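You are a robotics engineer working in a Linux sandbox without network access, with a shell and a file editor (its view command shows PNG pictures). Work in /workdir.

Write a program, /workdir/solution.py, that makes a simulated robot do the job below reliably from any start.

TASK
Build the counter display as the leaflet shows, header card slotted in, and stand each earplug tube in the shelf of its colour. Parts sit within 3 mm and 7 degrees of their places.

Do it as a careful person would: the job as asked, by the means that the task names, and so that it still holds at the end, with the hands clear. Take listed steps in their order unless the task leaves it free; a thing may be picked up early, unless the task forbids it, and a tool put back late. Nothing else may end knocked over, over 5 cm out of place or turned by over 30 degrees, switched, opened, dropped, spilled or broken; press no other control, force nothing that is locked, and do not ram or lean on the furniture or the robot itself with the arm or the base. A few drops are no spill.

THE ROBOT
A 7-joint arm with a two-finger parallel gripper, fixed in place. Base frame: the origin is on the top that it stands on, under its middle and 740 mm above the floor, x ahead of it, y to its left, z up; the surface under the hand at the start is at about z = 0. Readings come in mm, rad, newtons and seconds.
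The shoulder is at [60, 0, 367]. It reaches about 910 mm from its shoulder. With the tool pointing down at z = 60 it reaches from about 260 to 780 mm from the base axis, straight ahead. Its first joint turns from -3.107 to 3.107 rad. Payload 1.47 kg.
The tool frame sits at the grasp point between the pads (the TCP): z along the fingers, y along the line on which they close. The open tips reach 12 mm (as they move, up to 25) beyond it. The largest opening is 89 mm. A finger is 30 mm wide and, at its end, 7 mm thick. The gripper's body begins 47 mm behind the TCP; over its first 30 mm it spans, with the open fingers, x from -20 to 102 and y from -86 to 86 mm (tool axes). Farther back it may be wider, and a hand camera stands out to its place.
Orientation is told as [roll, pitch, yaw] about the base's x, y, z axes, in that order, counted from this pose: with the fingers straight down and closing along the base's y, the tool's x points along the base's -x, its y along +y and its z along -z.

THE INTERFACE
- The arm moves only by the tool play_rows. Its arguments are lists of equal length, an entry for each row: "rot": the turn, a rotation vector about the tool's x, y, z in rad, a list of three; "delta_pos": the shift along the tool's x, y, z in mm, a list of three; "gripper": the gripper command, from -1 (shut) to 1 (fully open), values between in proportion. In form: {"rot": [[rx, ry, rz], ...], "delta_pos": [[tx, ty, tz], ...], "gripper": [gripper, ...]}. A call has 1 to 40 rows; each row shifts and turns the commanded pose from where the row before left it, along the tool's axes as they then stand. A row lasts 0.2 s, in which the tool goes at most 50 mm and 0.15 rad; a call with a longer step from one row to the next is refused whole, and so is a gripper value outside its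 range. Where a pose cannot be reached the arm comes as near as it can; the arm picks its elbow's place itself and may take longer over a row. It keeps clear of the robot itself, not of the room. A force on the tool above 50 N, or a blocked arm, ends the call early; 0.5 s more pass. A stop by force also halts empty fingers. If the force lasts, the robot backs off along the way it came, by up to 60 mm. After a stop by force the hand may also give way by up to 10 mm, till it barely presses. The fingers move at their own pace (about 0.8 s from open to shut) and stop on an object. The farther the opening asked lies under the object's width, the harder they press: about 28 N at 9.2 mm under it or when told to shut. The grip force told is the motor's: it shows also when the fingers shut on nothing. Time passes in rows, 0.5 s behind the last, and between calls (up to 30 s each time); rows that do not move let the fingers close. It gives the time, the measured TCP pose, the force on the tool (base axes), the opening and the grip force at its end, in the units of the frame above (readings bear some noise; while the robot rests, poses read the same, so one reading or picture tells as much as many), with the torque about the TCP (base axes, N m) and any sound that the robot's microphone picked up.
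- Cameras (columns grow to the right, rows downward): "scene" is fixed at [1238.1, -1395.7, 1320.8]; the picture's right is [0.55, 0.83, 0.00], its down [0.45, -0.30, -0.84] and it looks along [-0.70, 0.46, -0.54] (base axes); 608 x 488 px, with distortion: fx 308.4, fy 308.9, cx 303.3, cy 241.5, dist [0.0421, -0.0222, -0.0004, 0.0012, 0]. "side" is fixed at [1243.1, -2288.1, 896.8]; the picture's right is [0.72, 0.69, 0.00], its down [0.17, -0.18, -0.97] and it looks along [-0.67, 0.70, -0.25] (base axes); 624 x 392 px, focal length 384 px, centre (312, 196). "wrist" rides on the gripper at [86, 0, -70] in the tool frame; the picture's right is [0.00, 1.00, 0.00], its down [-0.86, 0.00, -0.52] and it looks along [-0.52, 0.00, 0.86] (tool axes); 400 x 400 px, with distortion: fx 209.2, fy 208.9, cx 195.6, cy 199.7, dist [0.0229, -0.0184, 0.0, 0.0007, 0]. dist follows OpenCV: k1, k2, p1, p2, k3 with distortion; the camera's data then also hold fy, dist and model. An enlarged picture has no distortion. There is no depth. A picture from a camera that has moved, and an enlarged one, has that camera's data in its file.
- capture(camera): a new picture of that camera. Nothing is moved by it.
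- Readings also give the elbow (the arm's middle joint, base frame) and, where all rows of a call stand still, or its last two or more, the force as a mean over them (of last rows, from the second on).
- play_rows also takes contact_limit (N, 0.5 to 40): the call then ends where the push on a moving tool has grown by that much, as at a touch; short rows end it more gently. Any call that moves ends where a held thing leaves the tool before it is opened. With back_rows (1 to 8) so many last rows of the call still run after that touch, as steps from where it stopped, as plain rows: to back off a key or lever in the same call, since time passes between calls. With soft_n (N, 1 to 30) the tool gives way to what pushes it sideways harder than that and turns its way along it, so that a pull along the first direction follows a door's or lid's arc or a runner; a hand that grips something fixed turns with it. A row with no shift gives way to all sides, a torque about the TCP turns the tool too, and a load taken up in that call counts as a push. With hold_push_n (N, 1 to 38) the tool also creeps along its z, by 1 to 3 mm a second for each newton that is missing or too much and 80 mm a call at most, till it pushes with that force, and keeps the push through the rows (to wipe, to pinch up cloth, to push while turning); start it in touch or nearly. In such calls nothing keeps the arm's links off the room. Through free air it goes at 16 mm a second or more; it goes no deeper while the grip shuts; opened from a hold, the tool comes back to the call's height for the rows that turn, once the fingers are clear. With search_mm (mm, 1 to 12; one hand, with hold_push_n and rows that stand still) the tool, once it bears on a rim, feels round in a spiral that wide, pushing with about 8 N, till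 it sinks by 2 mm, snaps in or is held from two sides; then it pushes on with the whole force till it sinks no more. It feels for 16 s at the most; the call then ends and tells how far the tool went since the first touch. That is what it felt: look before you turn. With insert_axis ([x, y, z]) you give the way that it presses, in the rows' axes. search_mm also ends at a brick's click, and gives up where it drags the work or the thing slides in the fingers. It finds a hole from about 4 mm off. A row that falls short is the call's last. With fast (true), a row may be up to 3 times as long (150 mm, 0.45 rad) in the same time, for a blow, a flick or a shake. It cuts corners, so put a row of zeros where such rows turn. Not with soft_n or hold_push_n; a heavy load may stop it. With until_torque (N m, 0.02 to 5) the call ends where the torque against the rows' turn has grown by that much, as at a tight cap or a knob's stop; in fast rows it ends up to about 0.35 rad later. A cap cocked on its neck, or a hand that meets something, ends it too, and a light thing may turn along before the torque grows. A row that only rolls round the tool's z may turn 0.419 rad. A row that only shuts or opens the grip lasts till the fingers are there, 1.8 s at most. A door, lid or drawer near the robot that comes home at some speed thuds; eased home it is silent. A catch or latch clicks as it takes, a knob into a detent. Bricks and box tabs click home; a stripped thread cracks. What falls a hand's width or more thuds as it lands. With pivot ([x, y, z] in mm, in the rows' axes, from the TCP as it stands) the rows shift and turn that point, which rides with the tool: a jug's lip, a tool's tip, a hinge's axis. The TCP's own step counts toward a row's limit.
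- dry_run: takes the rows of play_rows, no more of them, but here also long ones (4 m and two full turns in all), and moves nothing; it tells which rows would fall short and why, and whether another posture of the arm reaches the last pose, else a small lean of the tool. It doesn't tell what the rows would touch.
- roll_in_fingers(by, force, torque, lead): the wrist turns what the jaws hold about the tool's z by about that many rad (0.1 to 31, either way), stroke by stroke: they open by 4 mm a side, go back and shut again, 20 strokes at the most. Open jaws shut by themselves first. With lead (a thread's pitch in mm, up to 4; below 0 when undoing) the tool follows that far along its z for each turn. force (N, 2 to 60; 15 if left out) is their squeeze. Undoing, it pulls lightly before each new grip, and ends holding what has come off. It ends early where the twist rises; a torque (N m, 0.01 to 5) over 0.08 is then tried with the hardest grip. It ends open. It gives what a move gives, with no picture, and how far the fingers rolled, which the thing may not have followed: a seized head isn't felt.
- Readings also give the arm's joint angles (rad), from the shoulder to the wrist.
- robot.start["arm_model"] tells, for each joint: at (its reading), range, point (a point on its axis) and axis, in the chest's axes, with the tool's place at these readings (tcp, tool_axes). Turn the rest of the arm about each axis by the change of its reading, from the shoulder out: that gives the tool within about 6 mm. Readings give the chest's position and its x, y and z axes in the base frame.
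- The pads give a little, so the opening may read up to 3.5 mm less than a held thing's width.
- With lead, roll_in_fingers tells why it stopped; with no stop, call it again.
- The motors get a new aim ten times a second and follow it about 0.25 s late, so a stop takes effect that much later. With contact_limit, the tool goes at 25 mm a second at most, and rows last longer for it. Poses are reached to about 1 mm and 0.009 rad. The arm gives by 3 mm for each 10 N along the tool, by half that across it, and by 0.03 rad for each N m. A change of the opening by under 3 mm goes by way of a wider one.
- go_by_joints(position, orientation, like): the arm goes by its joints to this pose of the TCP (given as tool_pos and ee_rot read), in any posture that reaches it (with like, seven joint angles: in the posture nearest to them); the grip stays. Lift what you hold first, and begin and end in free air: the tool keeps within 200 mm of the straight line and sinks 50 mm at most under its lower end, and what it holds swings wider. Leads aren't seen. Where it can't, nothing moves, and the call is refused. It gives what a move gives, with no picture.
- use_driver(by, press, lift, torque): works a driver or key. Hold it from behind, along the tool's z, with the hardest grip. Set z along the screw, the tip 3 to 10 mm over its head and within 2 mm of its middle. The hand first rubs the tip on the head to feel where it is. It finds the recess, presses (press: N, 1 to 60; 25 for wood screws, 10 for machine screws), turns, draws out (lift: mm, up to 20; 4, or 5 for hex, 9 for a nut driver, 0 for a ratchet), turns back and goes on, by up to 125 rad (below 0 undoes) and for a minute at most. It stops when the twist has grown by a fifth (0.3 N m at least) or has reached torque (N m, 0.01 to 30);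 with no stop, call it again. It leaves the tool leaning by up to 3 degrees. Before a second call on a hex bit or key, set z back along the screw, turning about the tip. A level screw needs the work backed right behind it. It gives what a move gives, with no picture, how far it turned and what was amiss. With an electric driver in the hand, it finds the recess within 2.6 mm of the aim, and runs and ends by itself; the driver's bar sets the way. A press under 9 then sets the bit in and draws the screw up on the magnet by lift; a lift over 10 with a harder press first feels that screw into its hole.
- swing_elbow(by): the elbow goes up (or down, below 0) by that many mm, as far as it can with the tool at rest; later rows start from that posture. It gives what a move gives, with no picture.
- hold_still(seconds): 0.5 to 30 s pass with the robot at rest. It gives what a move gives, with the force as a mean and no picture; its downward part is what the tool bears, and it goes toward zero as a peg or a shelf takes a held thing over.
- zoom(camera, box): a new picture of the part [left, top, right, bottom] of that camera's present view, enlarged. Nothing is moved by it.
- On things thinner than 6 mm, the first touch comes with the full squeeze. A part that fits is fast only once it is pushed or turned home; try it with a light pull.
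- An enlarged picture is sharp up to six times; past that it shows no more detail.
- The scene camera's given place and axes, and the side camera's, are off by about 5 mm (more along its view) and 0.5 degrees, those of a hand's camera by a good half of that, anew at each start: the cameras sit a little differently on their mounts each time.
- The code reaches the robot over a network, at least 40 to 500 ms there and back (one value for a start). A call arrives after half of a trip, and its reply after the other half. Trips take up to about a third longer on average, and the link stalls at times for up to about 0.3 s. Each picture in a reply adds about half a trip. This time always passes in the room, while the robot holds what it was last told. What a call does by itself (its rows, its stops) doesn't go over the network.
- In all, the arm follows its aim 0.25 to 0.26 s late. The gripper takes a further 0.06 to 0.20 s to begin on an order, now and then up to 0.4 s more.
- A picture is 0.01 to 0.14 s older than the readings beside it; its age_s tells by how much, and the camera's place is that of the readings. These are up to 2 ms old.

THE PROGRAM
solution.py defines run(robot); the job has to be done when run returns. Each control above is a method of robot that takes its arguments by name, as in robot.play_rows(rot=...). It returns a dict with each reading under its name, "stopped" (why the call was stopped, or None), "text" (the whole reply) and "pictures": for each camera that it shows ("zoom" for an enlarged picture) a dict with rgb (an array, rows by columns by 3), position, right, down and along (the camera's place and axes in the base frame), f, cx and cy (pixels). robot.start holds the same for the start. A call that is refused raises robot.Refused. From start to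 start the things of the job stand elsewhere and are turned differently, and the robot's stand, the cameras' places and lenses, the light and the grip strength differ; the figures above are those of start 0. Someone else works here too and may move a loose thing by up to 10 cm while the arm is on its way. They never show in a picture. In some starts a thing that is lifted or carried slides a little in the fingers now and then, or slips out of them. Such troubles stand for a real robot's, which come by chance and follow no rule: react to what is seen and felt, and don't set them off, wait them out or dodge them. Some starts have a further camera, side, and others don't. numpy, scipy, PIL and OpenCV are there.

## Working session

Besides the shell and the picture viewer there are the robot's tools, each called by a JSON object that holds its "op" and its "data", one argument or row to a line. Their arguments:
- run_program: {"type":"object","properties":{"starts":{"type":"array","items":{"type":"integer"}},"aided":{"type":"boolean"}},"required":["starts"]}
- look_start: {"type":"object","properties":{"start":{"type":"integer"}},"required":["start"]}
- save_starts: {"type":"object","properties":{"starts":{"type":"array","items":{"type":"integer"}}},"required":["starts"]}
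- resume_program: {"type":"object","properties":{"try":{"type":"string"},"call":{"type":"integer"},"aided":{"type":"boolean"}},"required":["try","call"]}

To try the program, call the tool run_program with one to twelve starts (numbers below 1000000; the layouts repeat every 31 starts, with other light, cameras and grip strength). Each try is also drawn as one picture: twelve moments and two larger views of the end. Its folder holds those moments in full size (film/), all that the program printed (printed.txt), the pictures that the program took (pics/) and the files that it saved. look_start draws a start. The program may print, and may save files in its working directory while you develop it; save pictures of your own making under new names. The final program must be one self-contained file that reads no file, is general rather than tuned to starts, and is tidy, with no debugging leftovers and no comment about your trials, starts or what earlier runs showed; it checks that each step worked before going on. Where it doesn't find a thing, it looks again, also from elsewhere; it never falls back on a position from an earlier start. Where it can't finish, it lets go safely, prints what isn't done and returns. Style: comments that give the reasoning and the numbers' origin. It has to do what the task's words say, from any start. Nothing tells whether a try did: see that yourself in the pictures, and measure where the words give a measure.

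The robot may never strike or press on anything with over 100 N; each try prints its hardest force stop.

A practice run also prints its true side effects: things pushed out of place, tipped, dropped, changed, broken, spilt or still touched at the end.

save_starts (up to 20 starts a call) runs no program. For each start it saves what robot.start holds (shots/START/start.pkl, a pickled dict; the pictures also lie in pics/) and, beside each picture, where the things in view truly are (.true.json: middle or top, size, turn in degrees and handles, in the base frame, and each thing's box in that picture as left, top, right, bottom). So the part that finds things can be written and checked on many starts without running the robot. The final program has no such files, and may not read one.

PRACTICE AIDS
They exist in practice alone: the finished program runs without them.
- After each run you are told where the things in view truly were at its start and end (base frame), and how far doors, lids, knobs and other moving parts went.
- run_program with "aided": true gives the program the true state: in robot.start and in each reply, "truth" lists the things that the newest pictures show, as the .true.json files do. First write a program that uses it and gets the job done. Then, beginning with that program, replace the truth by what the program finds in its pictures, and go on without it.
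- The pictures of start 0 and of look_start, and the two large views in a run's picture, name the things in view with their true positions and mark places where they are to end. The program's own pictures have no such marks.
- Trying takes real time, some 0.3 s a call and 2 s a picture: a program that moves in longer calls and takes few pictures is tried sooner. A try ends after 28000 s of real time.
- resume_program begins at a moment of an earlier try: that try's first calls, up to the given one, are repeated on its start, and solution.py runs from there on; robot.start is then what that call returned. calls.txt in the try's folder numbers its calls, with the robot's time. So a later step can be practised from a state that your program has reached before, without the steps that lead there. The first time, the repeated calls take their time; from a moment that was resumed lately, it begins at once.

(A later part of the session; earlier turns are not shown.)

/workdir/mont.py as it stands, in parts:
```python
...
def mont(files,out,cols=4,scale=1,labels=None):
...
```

```bash
cd /workdir && ls && cat src/a_head.py && cat src/b_arm.py && cat src/t3.py
```

```text
lib0.py
mont.py
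ortho.py
pics
runs
shots
solution.py
src
start0
tab.py
v
"""Builds the counter display and fills it with the earplug tubes."""
import copy
import itertools

import cv2
import numpy as np
from scipy import ndimage
from scipy.optimize import least_squares, minimize
from scipy.spatial.transform import Rotation

# ---------------------------------------------------------------------------
# Geometry helpers.  Lengths are mm, angles rad; a pose is a 4 x 4 matrix.
# ---------------------------------------------------------------------------
EX, EY, EZ = np.eye(3)
TOOL_DOWN = np.diag([-1.0, 1.0, -1.0])  # the tool's axes at roll = pitch = yaw = 0


def turn(vector):
    return Rotation.from_rotvec(vector).as_matrix()


def turn_of(matrix):
    return Rotation.from_matrix(matrix[..., :3, :3]).as_rotvec()


def pose(place=(0, 0, 0), axes=np.eye(3)):
    T = np.eye(4)
    T[:3, :3], T[:3, 3] = axes, place
    return T


def inv(T):
    return pose(-T[:3, :3].T @ T[:3, 3], T[:3, :3].T)


def apply(T, points):
    return np.asarray(points, float) @ T[:3, :3].T + T[:3, 3]


def shifted(T, by):
    return pose(T[:3, 3] + by, T[:3, :3])


def unit(v):
    return v / np.maximum(np.linalg.norm(v, axis=-1, keepdims=True), 1e-9)


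def gap(A, B):
    """Distance and angle between two poses."""
    return np.linalg.norm(A[:3, 3] - B[:3, 3]), np.linalg.norm(turn_of(inv(A) @ B))


def between(A, B, share):
    return pose(A[:3, 3] + share * (B[:3, 3] - A[:3, 3]), A[:3, :3] @ turn(share * turn_of(inv(A) @ B)))


def tool_axes(heading, tilt=0.0, roll=0.0):
    """Fingers down with the camera's side towards `heading`; tilt > 0 raises the camera's side."""
    return turn(EZ * (heading + np.pi)) @ turn(EY * tilt) @ turn(EX * roll) @ TOOL_DOWN


class Failed(Exception):
    """A step did not work; the caller may try it in another way."""


class Dropped(Failed):
    """The held thing has left the fingers."""


# ---------------------------------------------------------------------------
# The arm
# ---------------------------------------------------------------------------
FULL_OPENING = 89.0


def tip_reach(opening):
    """How far the tips stand beyond the TCP: they swing on 55 mm links, from 12 mm to 25 mm."""
    return np.sqrt(55.0 ** 2 - (opening / 2 - 9.0) ** 2) - 30.0


class Kinematics:
    """The arm's model from robot.start, for many poses at once."""

    def __init__(self, start):
        model, chest = start["arm_model"], np.array(start["chest position"], float)
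        self.zero, self.limits = np.array(model["at"]), np.array(model["range"])
        self.points, self.axes = np.array(model["point"]) + chest, unit(np.array(model["axis"]))
        self.tool = pose(np.array(model["tcp"]) + chest,
                         Rotation.from_matrix(np.array(model["tool_axes"]).T).as_matrix())

    def forward(self, q):
        """Tool poses, and each joint's point and axis, for rows of joint angles."""
        R, t = np.tile(np.eye(3), (len(q), 1, 1)), np.zeros((len(q), 3))
        points, axes = [], []
        for i in range(7):
            points.append(R @ self.points[i] + t)
            axes.append(R @ self.axes[i])
            R = R @ turn(np.outer(q[:, i] - self.zero[i], self.axes[i]))
            t = points[-1] - R @ self.points[i]
        T = np.tile(np.eye(4), (len(q), 1, 1))
        T[:, :3, :3], T[:, :3, 3] = R, t
        return T @ self.tool, np.stack(points, 1), np.stack(axes, 1)

    def inverse(self, T):
        """Joint angles with the elbow up and joint 3 at zero, and whether they reach the poses.

        Joint 7 is left free: it lacks only 10 degrees of a full turn, which the elbow makes up."""
        T = np.asarray(T)
        wrist = T[:, :3, 3] - 247 * T[:, :3, 2]  # joint 6 lies 247 mm behind the TCP
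        bearing = np.arctan2(wrist[:, 1], wrist[:, 0] - self.points[0, 0])
        q = np.tile([0, 0.2, 0, 1.9, 0, 1.0, 0], (len(T), 1))
        q[:, 0] = bearing
        q[:, 6] = bearing - np.arctan2(-T[:, 1, 1], -T[:, 0, 1]) - np.pi / 2 - np.pi
        free = [0, 1, 3, 4, 5, 6]
        for _ in range(30):
            F, points, axes = self.forward(q)
            miss = np.hstack([(T - F)[:, :3, 3] / 300, turn_of(T[:, :3, :3] @ F[:, :3, :3].transpose(0, 2, 1))])
            J = np.concatenate([np.cross(axes, F[:, None, :3, 3] - points) / 300, axes], 2)[:, free]
            step = np.linalg.solve(J @ J.transpose(0, 2, 1) + 2e-4 * np.eye(6), J @ miss[..., None])[..., 0]
            q[:, free] += step * np.minimum(1, 0.5 / (np.abs(step).max(1, keepdims=True) + 1e-9))
            q[:, :6] = np.clip(q[:, :6], self.limits[:6, 0] + 0.02, self.limits[:6, 1] - 0.02)
        q[:, 6] = (q[:, 6] + np.pi) % (2 * np.pi) - np.pi
        return q, np.linalg.norm(miss, axis=1) < 1e-3


class Arm:
    """Moves the tool to poses in the base frame and keeps the newest readings."""

    def __init__(self, robot):
        self.robot, self.reply = robot, robot.start
        self.kinematics = Kinematics(robot.start)
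        self.grip = 1.0
        self.holding = None  # the opening at which a thing is held
        self.aim, self.aim_readings = self.tool, 1

    @property
    def tool(self):
        return pose(self.reply["tool_pos"], Rotation.from_euler("xyz", self.reply["ee_rot"]).as_matrix() @ TOOL_DOWN)

    @property
    def joints(self):
        return np.array(self.reply["joint angles"], float)

    @property
    def opening(self):
        return self.reply["opening"]

    @property
    def force(self):
        return np.array(self.reply["force"], float)

    def play(self, poses, rest=0, **options):
        """Runs one row for each pose, then `rest` rows that stand still; tells why it stopped early."""
        poses = list(poses) or [self.aim]
        poses += poses[-1:] * rest
        for first in range(0, len(poses), 40):
            part = poses[first:first + 40]
            steps = [inv(A) @ B for A, B in zip([self.aim] + part, part)]
            self.reply = self.robot.play_rows(rot=[turn_of(S).tolist() for S in steps],
                                              delta_pos=[S[:3, 3].tolist() for S in steps],
                                              gripper=[self.grip] * len(steps), **options)
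            stopped = self.reply["stopped"]
            far, turned = gap(part[-1], self.tool)
            self.aim = part[-1]
            if stopped or far > 6 or turned > 0.04 or "hold_push_n" in options or "soft_n" in options:
                self.aim, self.aim_readings = self.tool, 1
            if stopped:
                return stopped
        return None

    def steps(self, waypoints, step=40.0):
        """Rows along straight lines, within the 50 mm and 0.15 rad that a row may take."""
        rows, here = [], self.aim
        for there in waypoints:
            far, turned = gap(here, there)
            count = max(1, int(np.ceil(max(far / step, turned / 0.13))))
            rows += [between(here, there, (i + 1) / count) for i in range(count)]
            here = there
        return rows

    def move(self, *waypoints, step=40.0, rest=0, **options):
        return self.play(self.steps(waypoints, step), rest, **options)

    def settle(self, target):
        """Brings the tool, in free air, accurately to the target.

        Rows count from the commanded pose, which is not told.  Each move lands some 0.5 mm
        beside it, so the mean of the readings since the last stop is the best guess of it."""
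        for _ in range(4):
            self.move(target, step=20, rest=3)
            self.aim_readings += 1
            self.aim = pose(between(self.aim, self.tool, 1 / min(self.aim_readings, 4))[:3, 3], self.tool[:3, :3])
            far, turned = gap(self.tool, target)
            if far < 0.9 and turned < 0.0035:
                return

    def jump(self, target, like):
        """Goes by the joints, which also undoes any drift of the elbow."""
        like = np.clip(like, *self.kinematics.limits.T)
        try:
            self.reply = self.robot.go_by_joints(
                position=target[:3, 3].tolist(), like=like.tolist(),
                orientation=Rotation.from_matrix(target[:3, :3] @ TOOL_DOWN).as_euler("xyz").tolist())
        except self.robot.Refused as refusal:
            raise Failed(f"a move by the joints was refused: {refusal}")
        stopped = self.reply["stopped"]
        self.aim, self.aim_readings = (self.tool, 1) if stopped else (target, 4)
        return stopped

    def open_to(self, opening):
        self.grip = float(np.clip(2 * opening / FULL_OPENING - 1, -1, 1))
        self.play([self.aim], rest=2)


import pickle
def run(robot):
    a=Arm(robot);pi=np.pi;K=a.kinematics;LOG=[];TR={}
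    def note(r):
        for t in r.get('truth',[]): TR[(t['name'],tuple(np.round(np.array(t['centre'])/4)))]=t
    def pic(tag,box=[0,0,400,400]):
        a.play([],rest=2)
        r=robot.zoom(camera='wrist',box=box);note(r)
        LOG.append((tag,dict(a.reply,pictures=None),r['pictures']['zoom']))
    note(robot.start)
    def go(T):
        q,ok=K.inverse([T]);a.jump(T,q[0])
    a.move(shifted(a.aim,[0,0,400-a.aim[2,3]]))
    for b in (0.7,0,-0.7):
        go(pose([60+330*np.cos(b),330*np.sin(b),400],tool_axes(b,0.5)));pic('find')
    hc=[t for t in TR.values() if t['name']=='header card'];h=(hc or [t for t in TR.values() if t['name']=='display plinth'])[0];yaw=np.radians(h['yaw'])
    B=pose([0,0,0],turn(EZ*yaw));B[:3,3]=np.r_[h['centre'][:2],0]-B[:3,:3]@([-210,112,0] if hc else [0,0,0])
    M=inv(pose(robot.start['tool_pos'],Rotation.from_euler('xyz',robot.start['ee_rot']).as_matrix()@TOOL_DOWN))
    w=robot.start['pictures']['wrist'];M=M@pose(w['position'],np.array([w['right'],w['down'],w['along']]).T)
    def view(c,t,heads=None):
        c=apply(B,c);t=apply(B,t);best=None
        for back in range(0,300,30):
            cc=c-back*unit(c*[1,1,0])
            Ts=[];off=[]
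            for hd in (np.arange(16)*pi/8 if heads is None else np.array(heads)+yaw):
                for tl in np.arange(-0.3,1.01,0.13):
                    R=tool_axes(hd,tl);T=pose(cc-R@M[:3,3],R);v=unit(apply(inv(T@M),t))
                    Ts.append(T);off.append(np.arccos(v@unit(np.array([0,-0.25,1]))))
            q,ok=K.inverse(Ts);off=np.array(off)
            cost=np.where(ok&(np.abs(q[:,6])<2.95)&(off<0.35)&(q[:,3]>0.5),off*3+0.15*np.abs(q-a.joints).sum(1),99)
            if cost.min()<99:
                try: a.jump(Ts[cost.argmin()],q[cost.argmin()]);return True
                except Failed as e: print(e)
        return False
    for x,y in ((330,-170),(330,70),(140,70),(140,-170),(-60,-170),(-60,70),(-260,70),(-220,-60)):
        if view([x,y,390],[x*.95,y*.5-20,0]): pic('survey')
    for hd in (-pi/2,0,pi/2,pi):
        c=np.array([20+90*np.cos(hd),-50+70*np.sin(hd),300])
        if view(c,[20,-60,20],[hd-.3,hd,hd+.3]): pic('cal',[60,10,340,290])
    pickle.dump((LOG,list(TR.values()),B,robot.start),open('log.pkl','wb'))
```

```bash
cd /workdir && cat mont.py ortho.py tab.py && nproc && free -g && python3 -c "import cv2,scipy,numpy,sys;print(cv2.__version__,scipy.__version__,numpy.__version__,sys.version)"; ls runs
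```

```text
import sys
from PIL import Image, ImageDraw
def mont(files,out,cols=4,scale=1,labels=None):
    ims=[Image.open(f).convert('RGB') if isinstance(f,str) else f for f in files]
    ims=[i.resize((int(i.width*scale),int(i.height*scale)),Image.LANCZOS) for i in ims]
    w=max(i.width for i in ims);h=max(i.height for i in ims)
    rows=(len(ims)+cols-1)//cols
    M=Image.new('RGB',(w*cols,h*rows))
    d=ImageDraw.Draw(M)
    for k,i in enumerate(ims):
        M.paste(i,((k%cols)*w,(k//cols)*h))
        d.text(((k%cols)*w+3,(k//cols)*h+3),str(labels[k] if labels else (files[k][-22:] if isinstance(files[k],str) else k)),fill=(255,255,0))
    M.save(out)
if __name__=='__main__':
    mont(sys.argv[4:],sys.argv[1],int(sys.argv[2]),float(sys.argv[3]))
import numpy as np, cv2, pickle
from PIL import Image
def proj(p,P):
    v=(np.asarray(P,float)-p['position'])@np.array([p['right'],p['down'],p['along']]).T
    return np.stack([p['cx']+p['f']*v[...,0]/v[...,2],p['cy']+p['f']*v[...,1]/v[...,2]],-1)
def ortho(p,O,U,V,ur,vr,s=4,grid=10,gain=1.3):
    us=np.arange(ur[0],ur[1],1/s);vs=np.arange(vr[1],vr[0],-1/s)
    P=np.array(O,float)+us[None,:,None]*np.array(U)+vs[:,None,None]*np.array(V)
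    uv=(proj(p,P)-0.5).astype(np.float32)
    im=cv2.remap(p['rgb'],uv[...,0],uv[...,1],cv2.INTER_CUBIC)
    im=np.clip(im*float(gain),0,255).astype(np.uint8)
    o=im.copy()
    for u in range(int(np.ceil(ur[0]/grid))*grid,int(ur[1]),grid):
        x=int(round((u-ur[0])*s));cv2.line(o,(x,0),(x,im.shape[0]),(255,255,255),1);cv2.putText(im,str(u),(x+1,10),0,.33,(255,255,0));cv2.putText(o,str(u),(x+1,10),0,.33,(255,255,0))
    for v in range(int(np.ceil(vr[0]/grid))*grid,int(vr[1]),grid):
        y=int(round((vr[1]-v)*s));cv2.line(o,(0,y),(im.shape[1],y),(255,255,255),1);cv2.putText(im,str(v),(1,y-2),0,.33,(255,255,0));cv2.putText(o,str(v),(1,y-2),0,.33,(255,255,0))
    return Image.fromarray(cv2.addWeighted(im,.7,o,.3,0))
import json,pickle,glob,numpy as np
import sys
for i in range(int(sys.argv[1]),31):
    th={}
    for f in glob.glob(f'shots/{i}/pics/*.true.json'):
        for t in json.load(open(f))['things']:
            th[(t['name'],tuple(t['centre']))]=t
    s=pickle.load(open(f'shots/{i}/start.pkl','rb'))
    hs=[t for t in th.values() if t['name'] in('display plinth','display board','header card')]
    if not hs: print(i,'none');continue
    h=hs[0]
    a=np.radians(h['yaw']);R=np.array([[np.cos(a),np.sin(a)],[-np.sin(a),np.cos(a)]])
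    c=np.array(h['centre'][:2])-R.T@([-210,112] if h['name']=='header card' else [0,0])
    L=lambda p:(R@(np.array(p[:2])-c)).round().astype(int).tolist()
    print(i,'board',c.round(),h['yaw'],'robot@',L([0,0]),'tool',s['tool_pos'],s['ee_rot'][2],'f',round(s['pictures']['wrist']['f']),s['pictures']['wrist']['rgb'].shape[:2])
    o={}
    for t in th.values():
        o.setdefault(t['name'],[]).append(f"{L(t['centre'])+[int(t['centre'][2])]}"+(f"y{int((t['yaw']-h['yaw']+180)%360-180)}" if 'yaw' in t and (t['name']!='earplug tube' or t['tilt']) else '')+(f"T{t['tilt']}" if t.get('tilt') else '')+f"r{int(np.hypot(*t['centre'][:2]))}")
    for k in ['display shelf','earplug tube']: print('  ',k[-5:],len(o[k]),' '.join(o[k]).replace(', ',','))
    print('  ',' '.join(k[-6:]+':'+' '.join(x.split('r')[0] for x in v) for k,v in o.items() if k not in['display shelf','earplug tube']).replace(', ',','))
2
               total        used        free      shared  buff/cache   available
Mem:               3           0           3           0           0           3
Swap:              0           0           0
4.12.0 1.16.1 2.3.5 3.13.15 (main, Aug  5 2026, 12:25:43) [GCC 15.3.0]
003_start3
004_start12
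005_start3
006_start3
007_start23
008_start15
008_start35
008_start4
008_start43
008_start46
008_start54
008_start66
008_start74
009_start31
009_start32
009_start34
009_start36
009_start37
009_start38
009_start42
009_start45
009_start51
009_start58
009_start59
009_start60
```

```bash
cd /workdir && cat > /tmp/a.py <<'E'
import pickle,sys,numpy as np
sys.path.insert(0,'/workdir')
from mont import mont
from PIL import Image
for s in (31,59):
    LOG,TR,B,st=pickle.load(open(f'runs/009_start{s}/log.pkl','rb'))
    print(s,len(LOG),[l[0] for l in LOG],len(TR))
    mont([Image.fromarray(l[2]['rgb']) for l in LOG],f'v/sv{s}.png',5,0.9,[l[0] for l in LOG])
print(TR[0]);print(set(t['name'] for t in TR))
E
python3 /tmp/a.py; cat runs/009_start59/printed.txt | head -3; cat runs/009_start59/calls.txt | cut -c1-200 | head -60
```

```text
31 15 ['find', 'find', 'find', 'survey', 'survey', 'survey', 'survey', 'survey', 'survey', 'survey', 'survey', 'cal', 'cal', 'cal', 'cal'] 17
59 14 ['find', 'find', 'find', 'survey', 'survey', 'survey', 'survey', 'survey', 'survey', 'survey', 'cal', 'cal', 'cal', 'cal'] 18
{'name': 'stepped side', 'centre': [247.0, 148.0, 76.0], 'size': [5.0, 130.0, 130.0], 'yaw': -45.0, 'tilt': 0, 'foot_top_z': [11.0, 141.0]}
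{'earplug tube', 'display leaflet', 'display board', 'display shelf', 'header card', 'display plinth', 'stepped side'}
a move by the joints was refused: it found no way there; nothing moved
a move by the joints was refused: it found no way there; nothing moved
a move by the joints was refused: it found no way there; nothing moved
1 1.3 s play_rows
2 4.9 s go_by_joints
3 6.3 s play_rows
4 6.7 s zoom
5 8.6 s go_by_joints
6 10.0 s play_rows
7 10.3 s zoom
8 12.3 s go_by_joints
9 13.7 s play_rows
10 14.0 s zoom
11 16.4 s go_by_joints
12 17.8 s play_rows
13 18.1 s zoom
14 19.8 s go_by_joints
15 21.2 s play_rows
16 21.5 s zoom
17 23.8 s go_by_joints
18 25.2 s play_rows
19 25.5 s zoom
20 28.2 s go_by_joints
21 29.6 s play_rows
22 29.9 s zoom
23 35.6 s go_by_joints
24 37.1 s play_rows
25 37.4 s zoom
26 39.3 s go_by_joints
27 40.7 s play_rows
28 41.0 s zoom
29 43.2 s go_by_joints
30 44.6 s play_rows
31 45.0 s zoom
32 51.6 s go_by_joints
33 53.0 s play_rows
34 53.3 s zoom
35 56.4 s go_by_joints
36 57.8 s play_rows
37 58.1 s zoom
38 61.0 s go_by_joints
39 62.5 s play_rows
40 62.8 s zoom
41 65.7 s go_by_joints
42 67.1 s play_rows
43 67.4 s zoom
```

View /workdir/v/sv31.png

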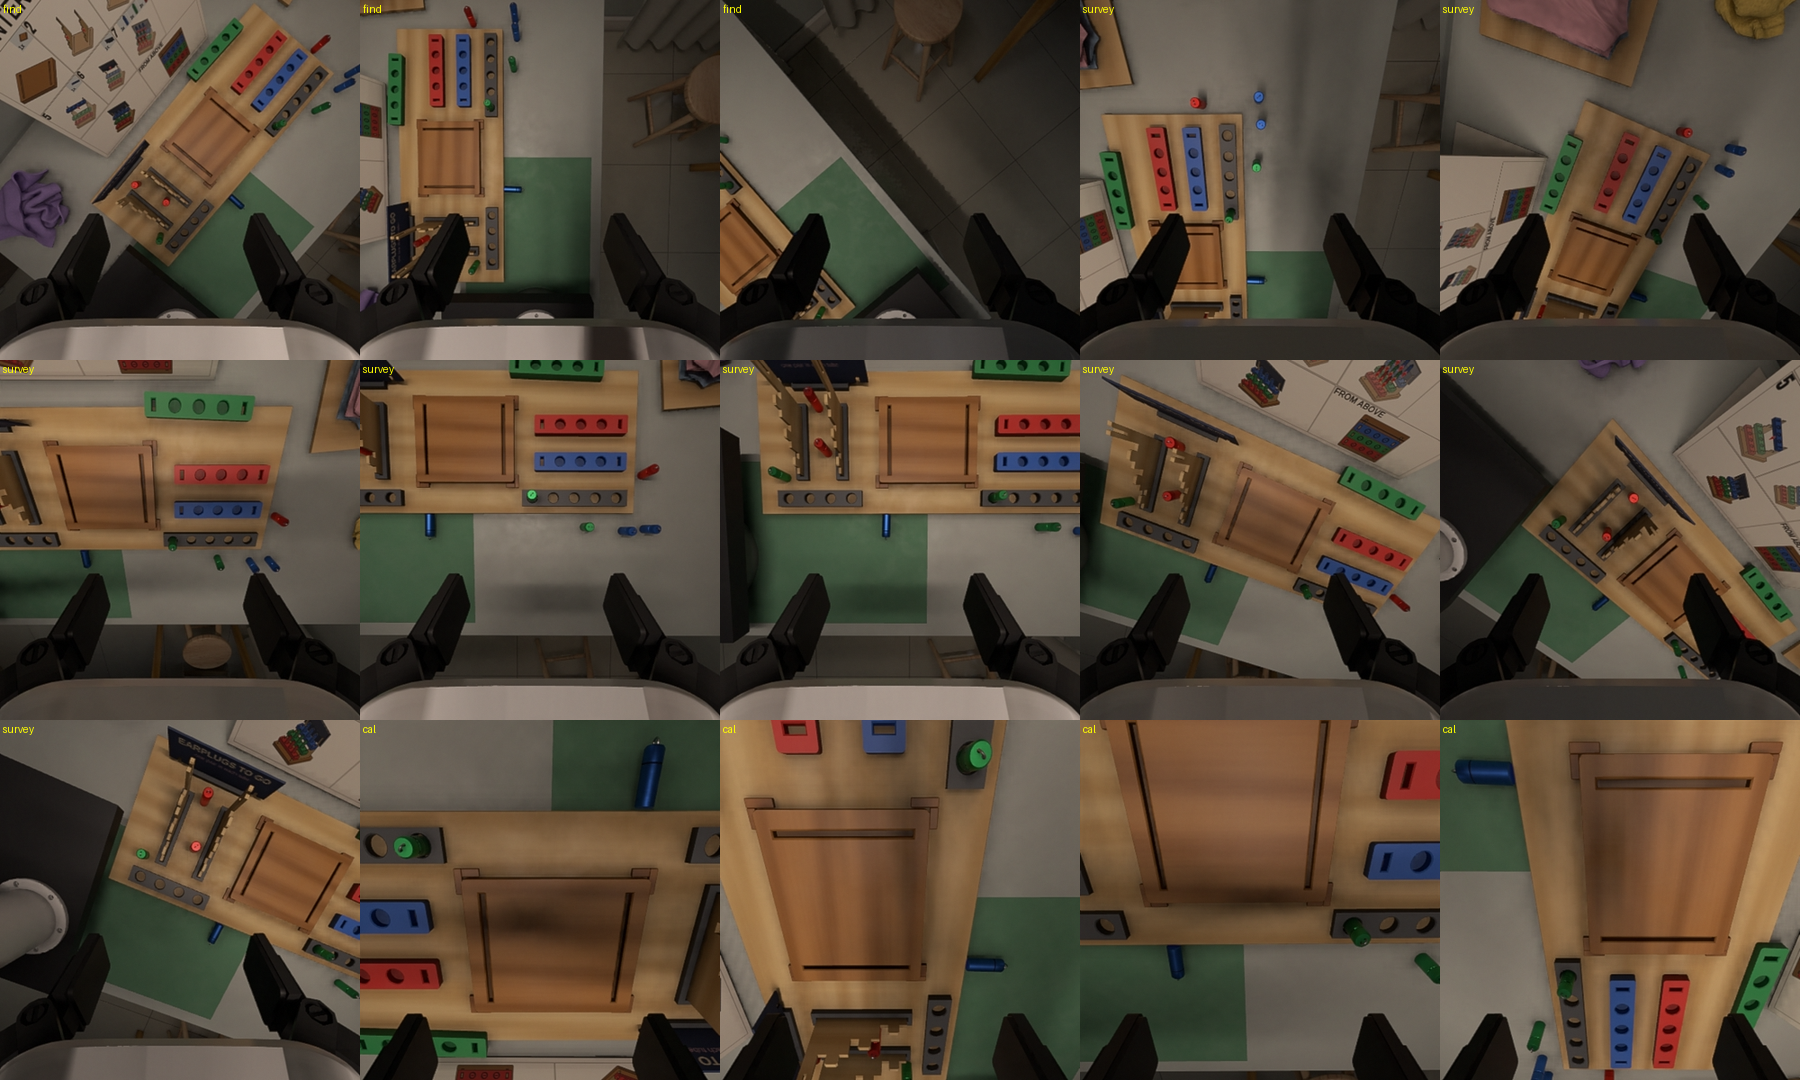

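View /workdir/v/sv59.png

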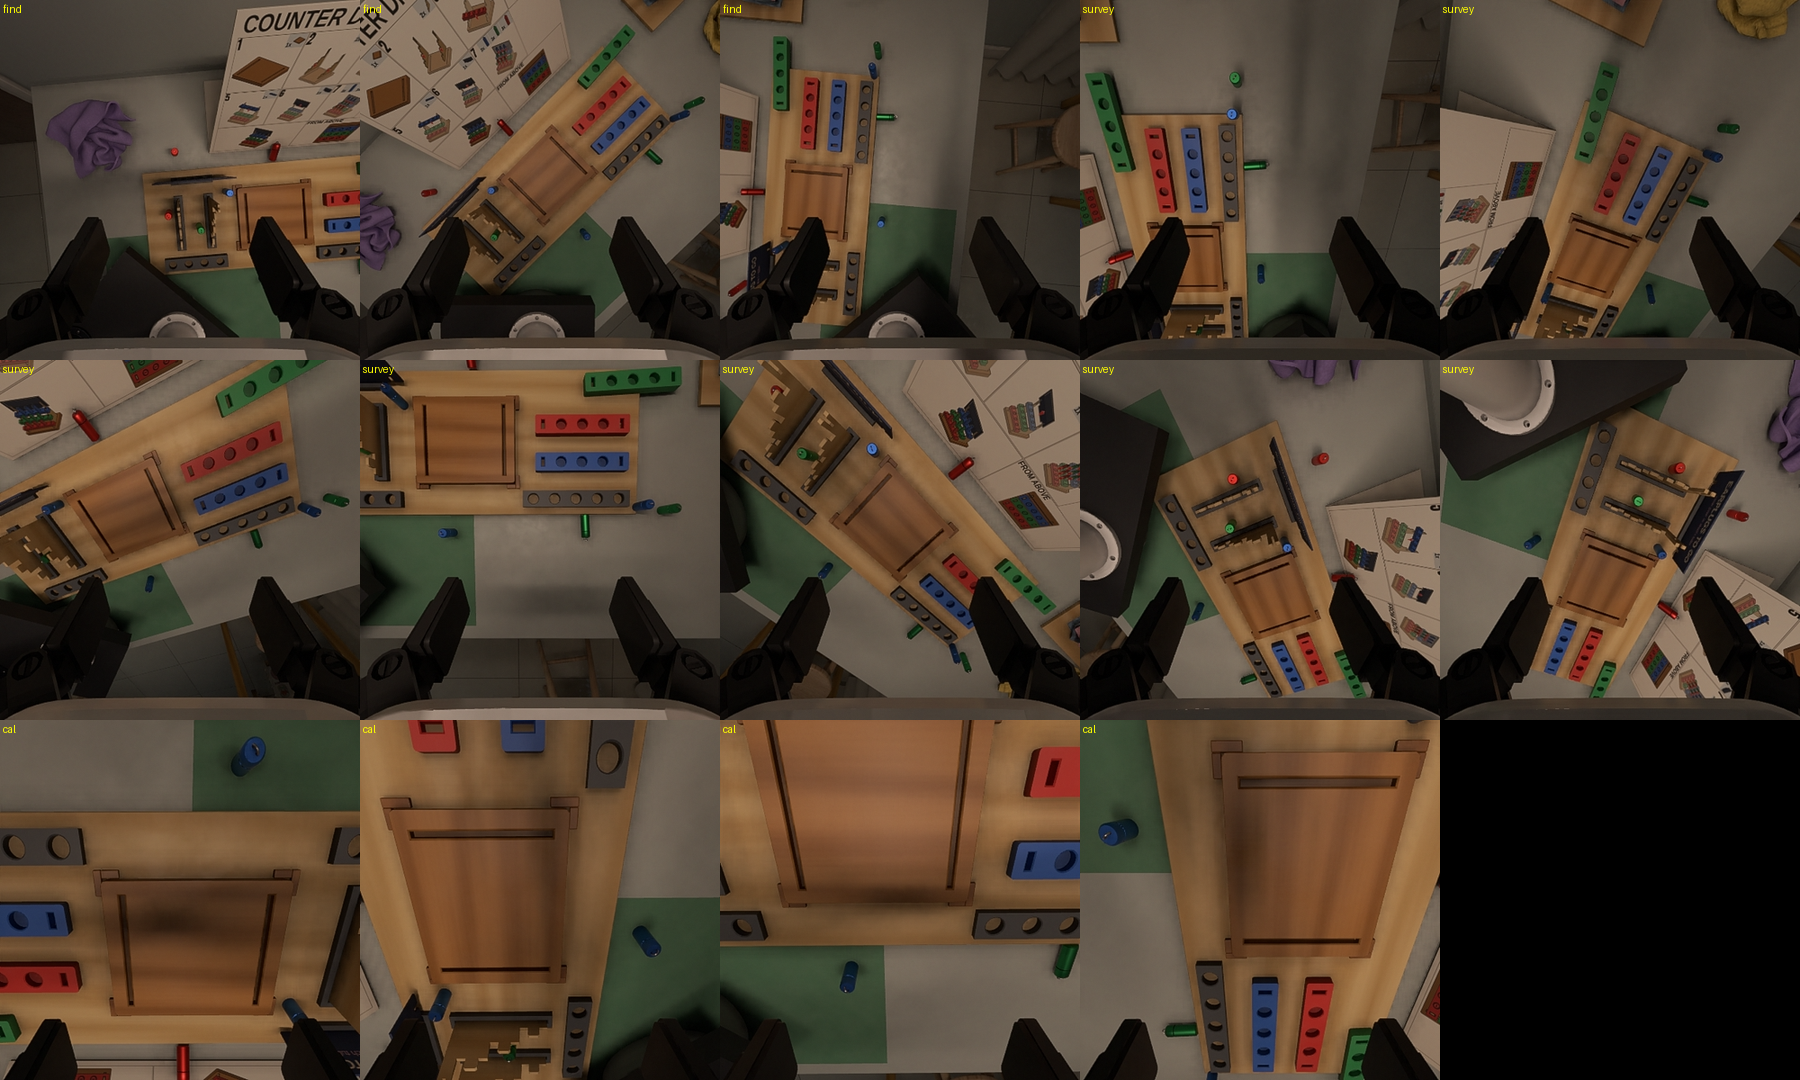

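```bash
cd /workdir && cat src/t2.py | head -70; cat > /tmp/a.py <<'E'
import pickle,sys,numpy as np
sys.path.insert(0,'/workdir')
from mont import mont
from PIL import Image
L=pickle.load(open('runs/007_start23/log.pkl','rb'))
print([(i,l[0]) for i,l in enumerate(L)])
S=[l for l in L if l[0].split()[0] in('hand','handz','hover') or any(k in l[0] for k in('hand','hover'))]
S=S[:6]+S[6:9]+S[15:21]
mont([Image.fromarray(l[2]['rgb']) for l in S],'v/ih.png',5,0.9,[l[0] for l in S])
E
python3 /tmp/a.py
```

```text
import pickle
LOG=[]
def truth(r,name): return [t for t in r['truth'] if t['name']==name]
def run(robot):
    a=Arm(robot);pi=np.pi
    hc=truth(robot.start,'header card');h=(hc or truth(robot.start,'display plinth'))[0];yaw=np.radians(h['yaw'])
    B=pose([0,0,0],turn(EZ*yaw));B[:3,3]=np.r_[h['centre'][:2],0]-B[:3,:3]@([-210,112,0] if hc else [0,0,0])
    if abs(yaw+pi/4)<.01:B[:3,3]=[424.26,-28.28,0]
    op=robot.play_rows
    def pr(**k):
        r=op(**k)
        if (r['stopped'] and 'as was asked' not in r['stopped']) or 'sound' in r['text']:print('!!',r['t'],r['stopped'],r['opening'],r['text'][-150:])
        return r
    class W:
        start=robot.start;play_rows=staticmethod(pr)
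    a.robot=W
    def G(p,hd,tilt=0): return B@pose(p,tool_axes(hd,tilt))
    def rep(tag):
        T=inv(B)@a.tool
        print(tag,T[:3,3].round(1),a.reply['stopped'],'F',a.force,'M',a.reply['moment'],'op',a.opening,a.reply['finger_force'],'q',a.joints.round(1),a.reply['t'],a.reply.get('sound',''))
    def pic(tag,box=None):
        r=robot.zoom(camera='wrist',box=box) if box else robot.capture(camera='wrist')
        LOG.append((tag,dict(a.reply,pictures=None),list(r['pictures'].values())[0],r.get('truth')))
        if tag in('hand','hover'):
            t=min(r['truth'],key=lambda t:np.linalg.norm(t['centre']-a.tool[:3,3]))
            print('##',tag,t['name'],apply(inv(a.tool),t['centre']).round(),t['yaw'],t['tilt'])
        return r
    def travel(T):
        q,ok=a.kinematics.inverse([a.aim,T]);q0=q[0].copy()
        q0[6]+=2*pi*np.round((a.joints[6]-q0[6])/2/pi)
        F=a.kinematics.forward(np.linspace(q0,q[1],8))[0]
        a.move(*F[1:-1],T);rep('travel')
    def fetch(p,hd,w,to,hd2,up=200):
        a.grip=2*w/89-1
        travel(G([p[0],p[1],up],hd));a.settle(G(np.add(p,[0,0,50]),hd))
        a.move(G(p,hd),step=15,rest=1);a.open_to(0);rep('grip')
        a.move(G(np.add(p,[0,0,20]),hd),step=5);rep('lift')
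        a.move(G([p[0],p[1],up],hd),rest=2);pic('hand');
        travel(G([to[0],to[1],up],hd2));a.settle(G(np.add(to,[0,0,36]),hd2));rep('hover');r=pic('hover')
        a.move(G(np.add(to,[0,0,-8]),hd2),step=4,contact_limit=6);rep('down')
        
        a.play([],rest=2);rep('still')
        a.open_to(w);rep('open')
        a.move(G([to[0],to[1],up],hd2),rest=2)
        #,apply(inv(B),t['centre']).round().tolist(),t['yaw'],t['tilt']) for t in r['truth'] if np.abs(apply(inv(B),t['centre'])[:2]).max()<90])
    a.move(shifted(a.aim,[0,0,380-a.aim[2,3]]))
    fetch([-170,17,92],-pi/2,18,[75,17,96],-pi/2,230)
    fetch([-250,17,92],-pi/2,18,[-75,17,96],-pi/2,230)
    fetch([225,30,38],pi,48,[0,-46,66],pi)
    fetch([225,100,38],pi,48,[0,-8,91],pi,220)
    fetch([225,-40,38],pi,48,[0,30,116],pi,220)
    fetch([-210,112,91],0,18,[0,57,173],0,260)
    travel(G([0,-150,200],-pi/2,-0.2));a.play([],rest=3);pic('endz',[80,40,320,280])
    pickle.dump(LOG,open('log.pkl','wb'))
[(0, 'pre'), (1, 'hand'), (2, 'handz'), (3, 'hover'), (4, 'after'), (5, 'pre'), (6, 'hand'), (7, 'handz'), (8, 'hover'), (9, 'after'), (10, 'pre'), (11, 'hand'), (12, 'handz'), (13, 'hover'), (14, 'after'), (15, 'pre'), (16, 'hand'), (17, 'handz'), (18, 'hover'), (19, 'after'), (20, 'pre'), (21, 'hand'), (22, 'handz'), (23, 'hover'), (24, 'after'), (25, 'pre'), (26, 'hand'), (27, 'handz'), (28, 'hover'), (29, 'after'), (30, 'pre'), (31, 'hand'), (32, 'handz'), (33, 'hover'), (34, 'after'), (35, 'end'), (36, 'endz')]
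```

View /workdir/v/ih.png

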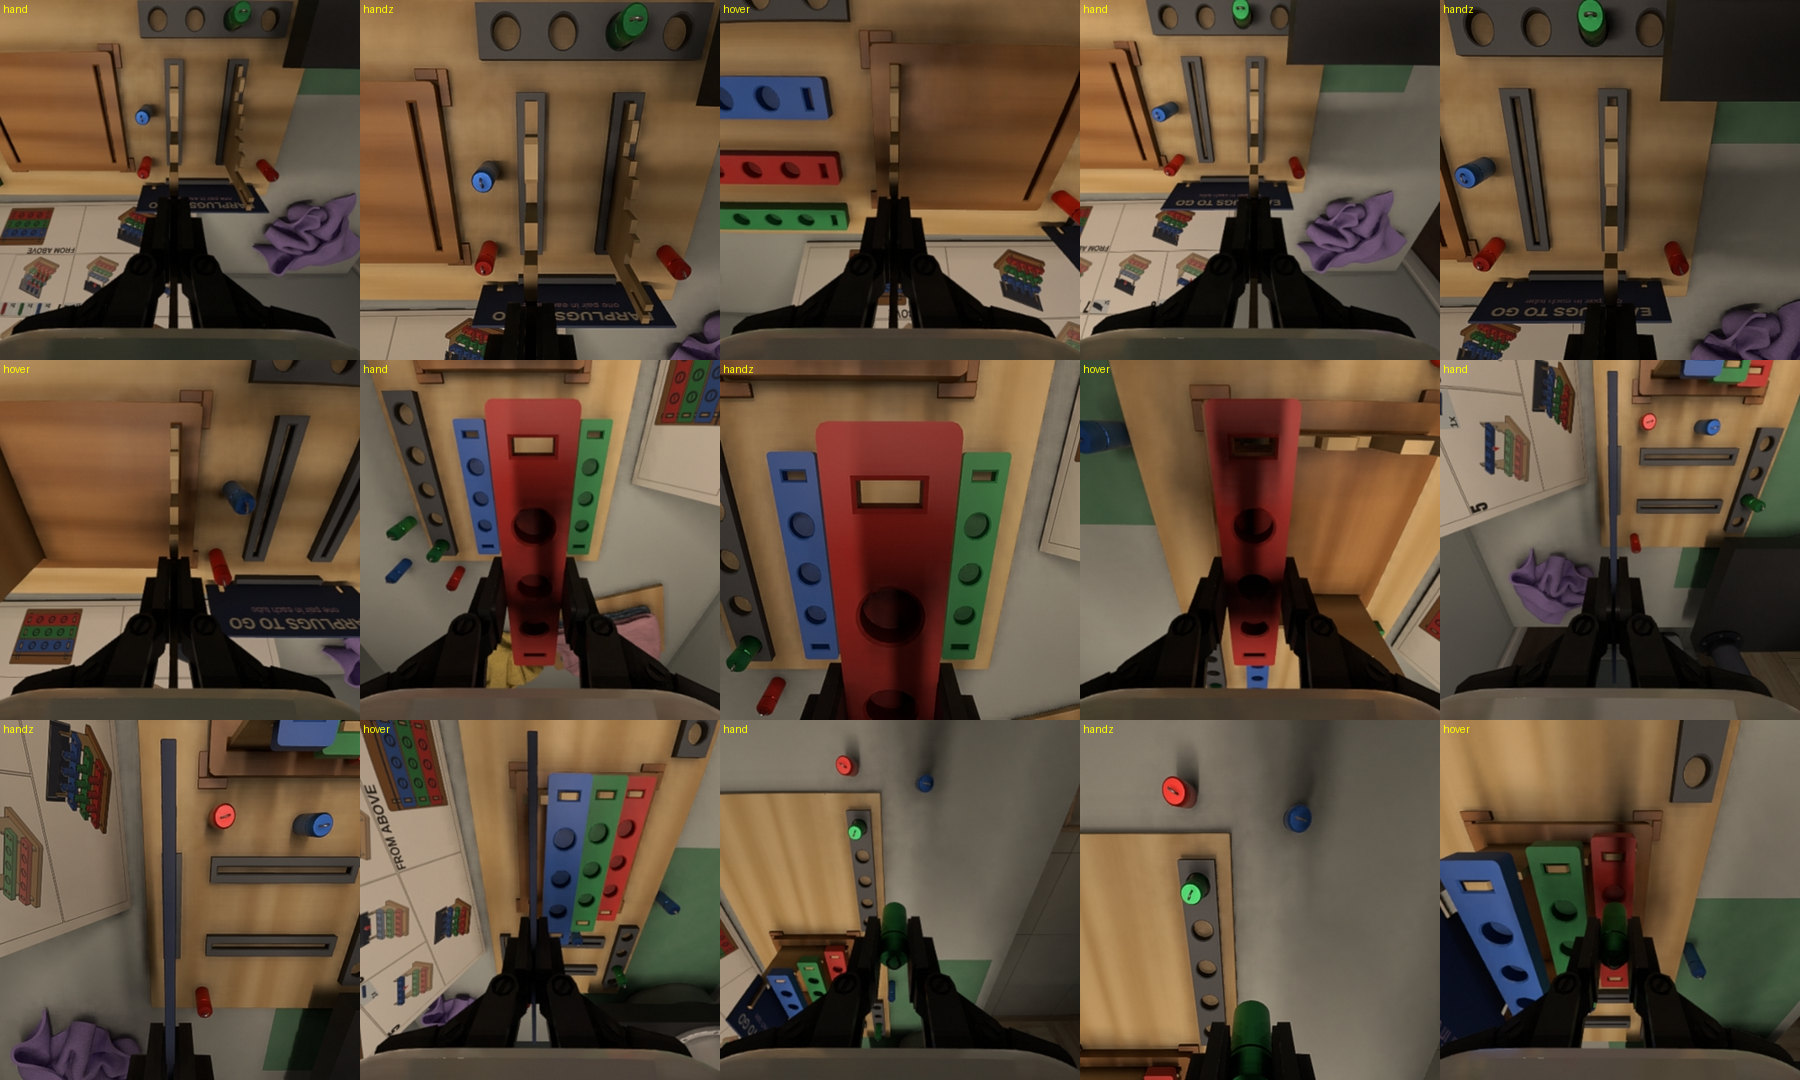

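```bash
cd /workdir && cat > ds.py <<'E'
import pickle,numpy as np,glob
STARTS=[31,32,34,36,37,38,42,45,51,58,59,60]
def load(s): return pickle.load(open(f'/workdir/runs/009_start{s}/log.pkl','rb'))
E
cat > /tmp/a.py <<'E'
import sys;sys.path.insert(0,'/workdir')
from ds import *
import cv2
from mont import mont
from PIL import Image
ims=[]
for s in STARTS:
    LOG,TR,B,st=load(s)
    px=np.concatenate([cv2.GaussianBlur(l[2]['rgb'],(0,0),0.7)[:235].reshape(-1,3) for l in LOG if l[0]!='find']).astype(float)+4
    px=px[px.max(1)>35]
    a=np.log(px[:,0]/px[:,1]);b=np.log(px[:,2]/px[:,1])
    H=np.histogram2d(b,a,bins=[np.linspace(-1.2,1.2,201),np.linspace(-2,2.4,367)])[0]
    im=(np.log1p(H)/np.log1p(H.max())*255).astype(np.uint8)[::-1]
    im=cv2.applyColorMap(im,cv2.COLORMAP_INFERNO)[...,::-1].copy()
    for v in np.arange(-2,2.4,.5): x=int((v+2)/4.4*366);im[::4,x]=120
    for v in np.arange(-1,1.2,.5): y=int((1.2-v)/2.4*200);im[y,::4]=120
    ims.append(Image.fromarray(im))
    i=np.unravel_index(H.argmax(),H.shape);print(s,np.round([-2+i[1]*.012,-1.2+i[0]*.012],2),np.percentile(px.mean(1),[50,95]).round())
mont(ims,'v/h.png',4,1,STARTS)
E
python3 /tmp/a.py
```

```text
31 [ 0.06 -0.11] [ 90. 126.]
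32 [ 0.06 -0.13] [ 86. 122.]
34 [ 0.04 -0.14] [105. 148.]
36 [ 0.04 -0.12] [114. 162.]
37 [ 0.03 -0.12] [108. 150.]
38 [ 0.1  -0.12] [ 87. 122.]
42 [ 0.08 -0.16] [ 93. 127.]
45 [ 0.06 -0.14] [ 85. 122.]
51 [ 0.04 -0.12] [ 94. 131.]
58 [ 0.04 -0.1 ] [106. 151.]
59 [ 0.1  -0.14] [ 85. 119.]
60 [ 0.03 -0.11] [110. 151.]
```

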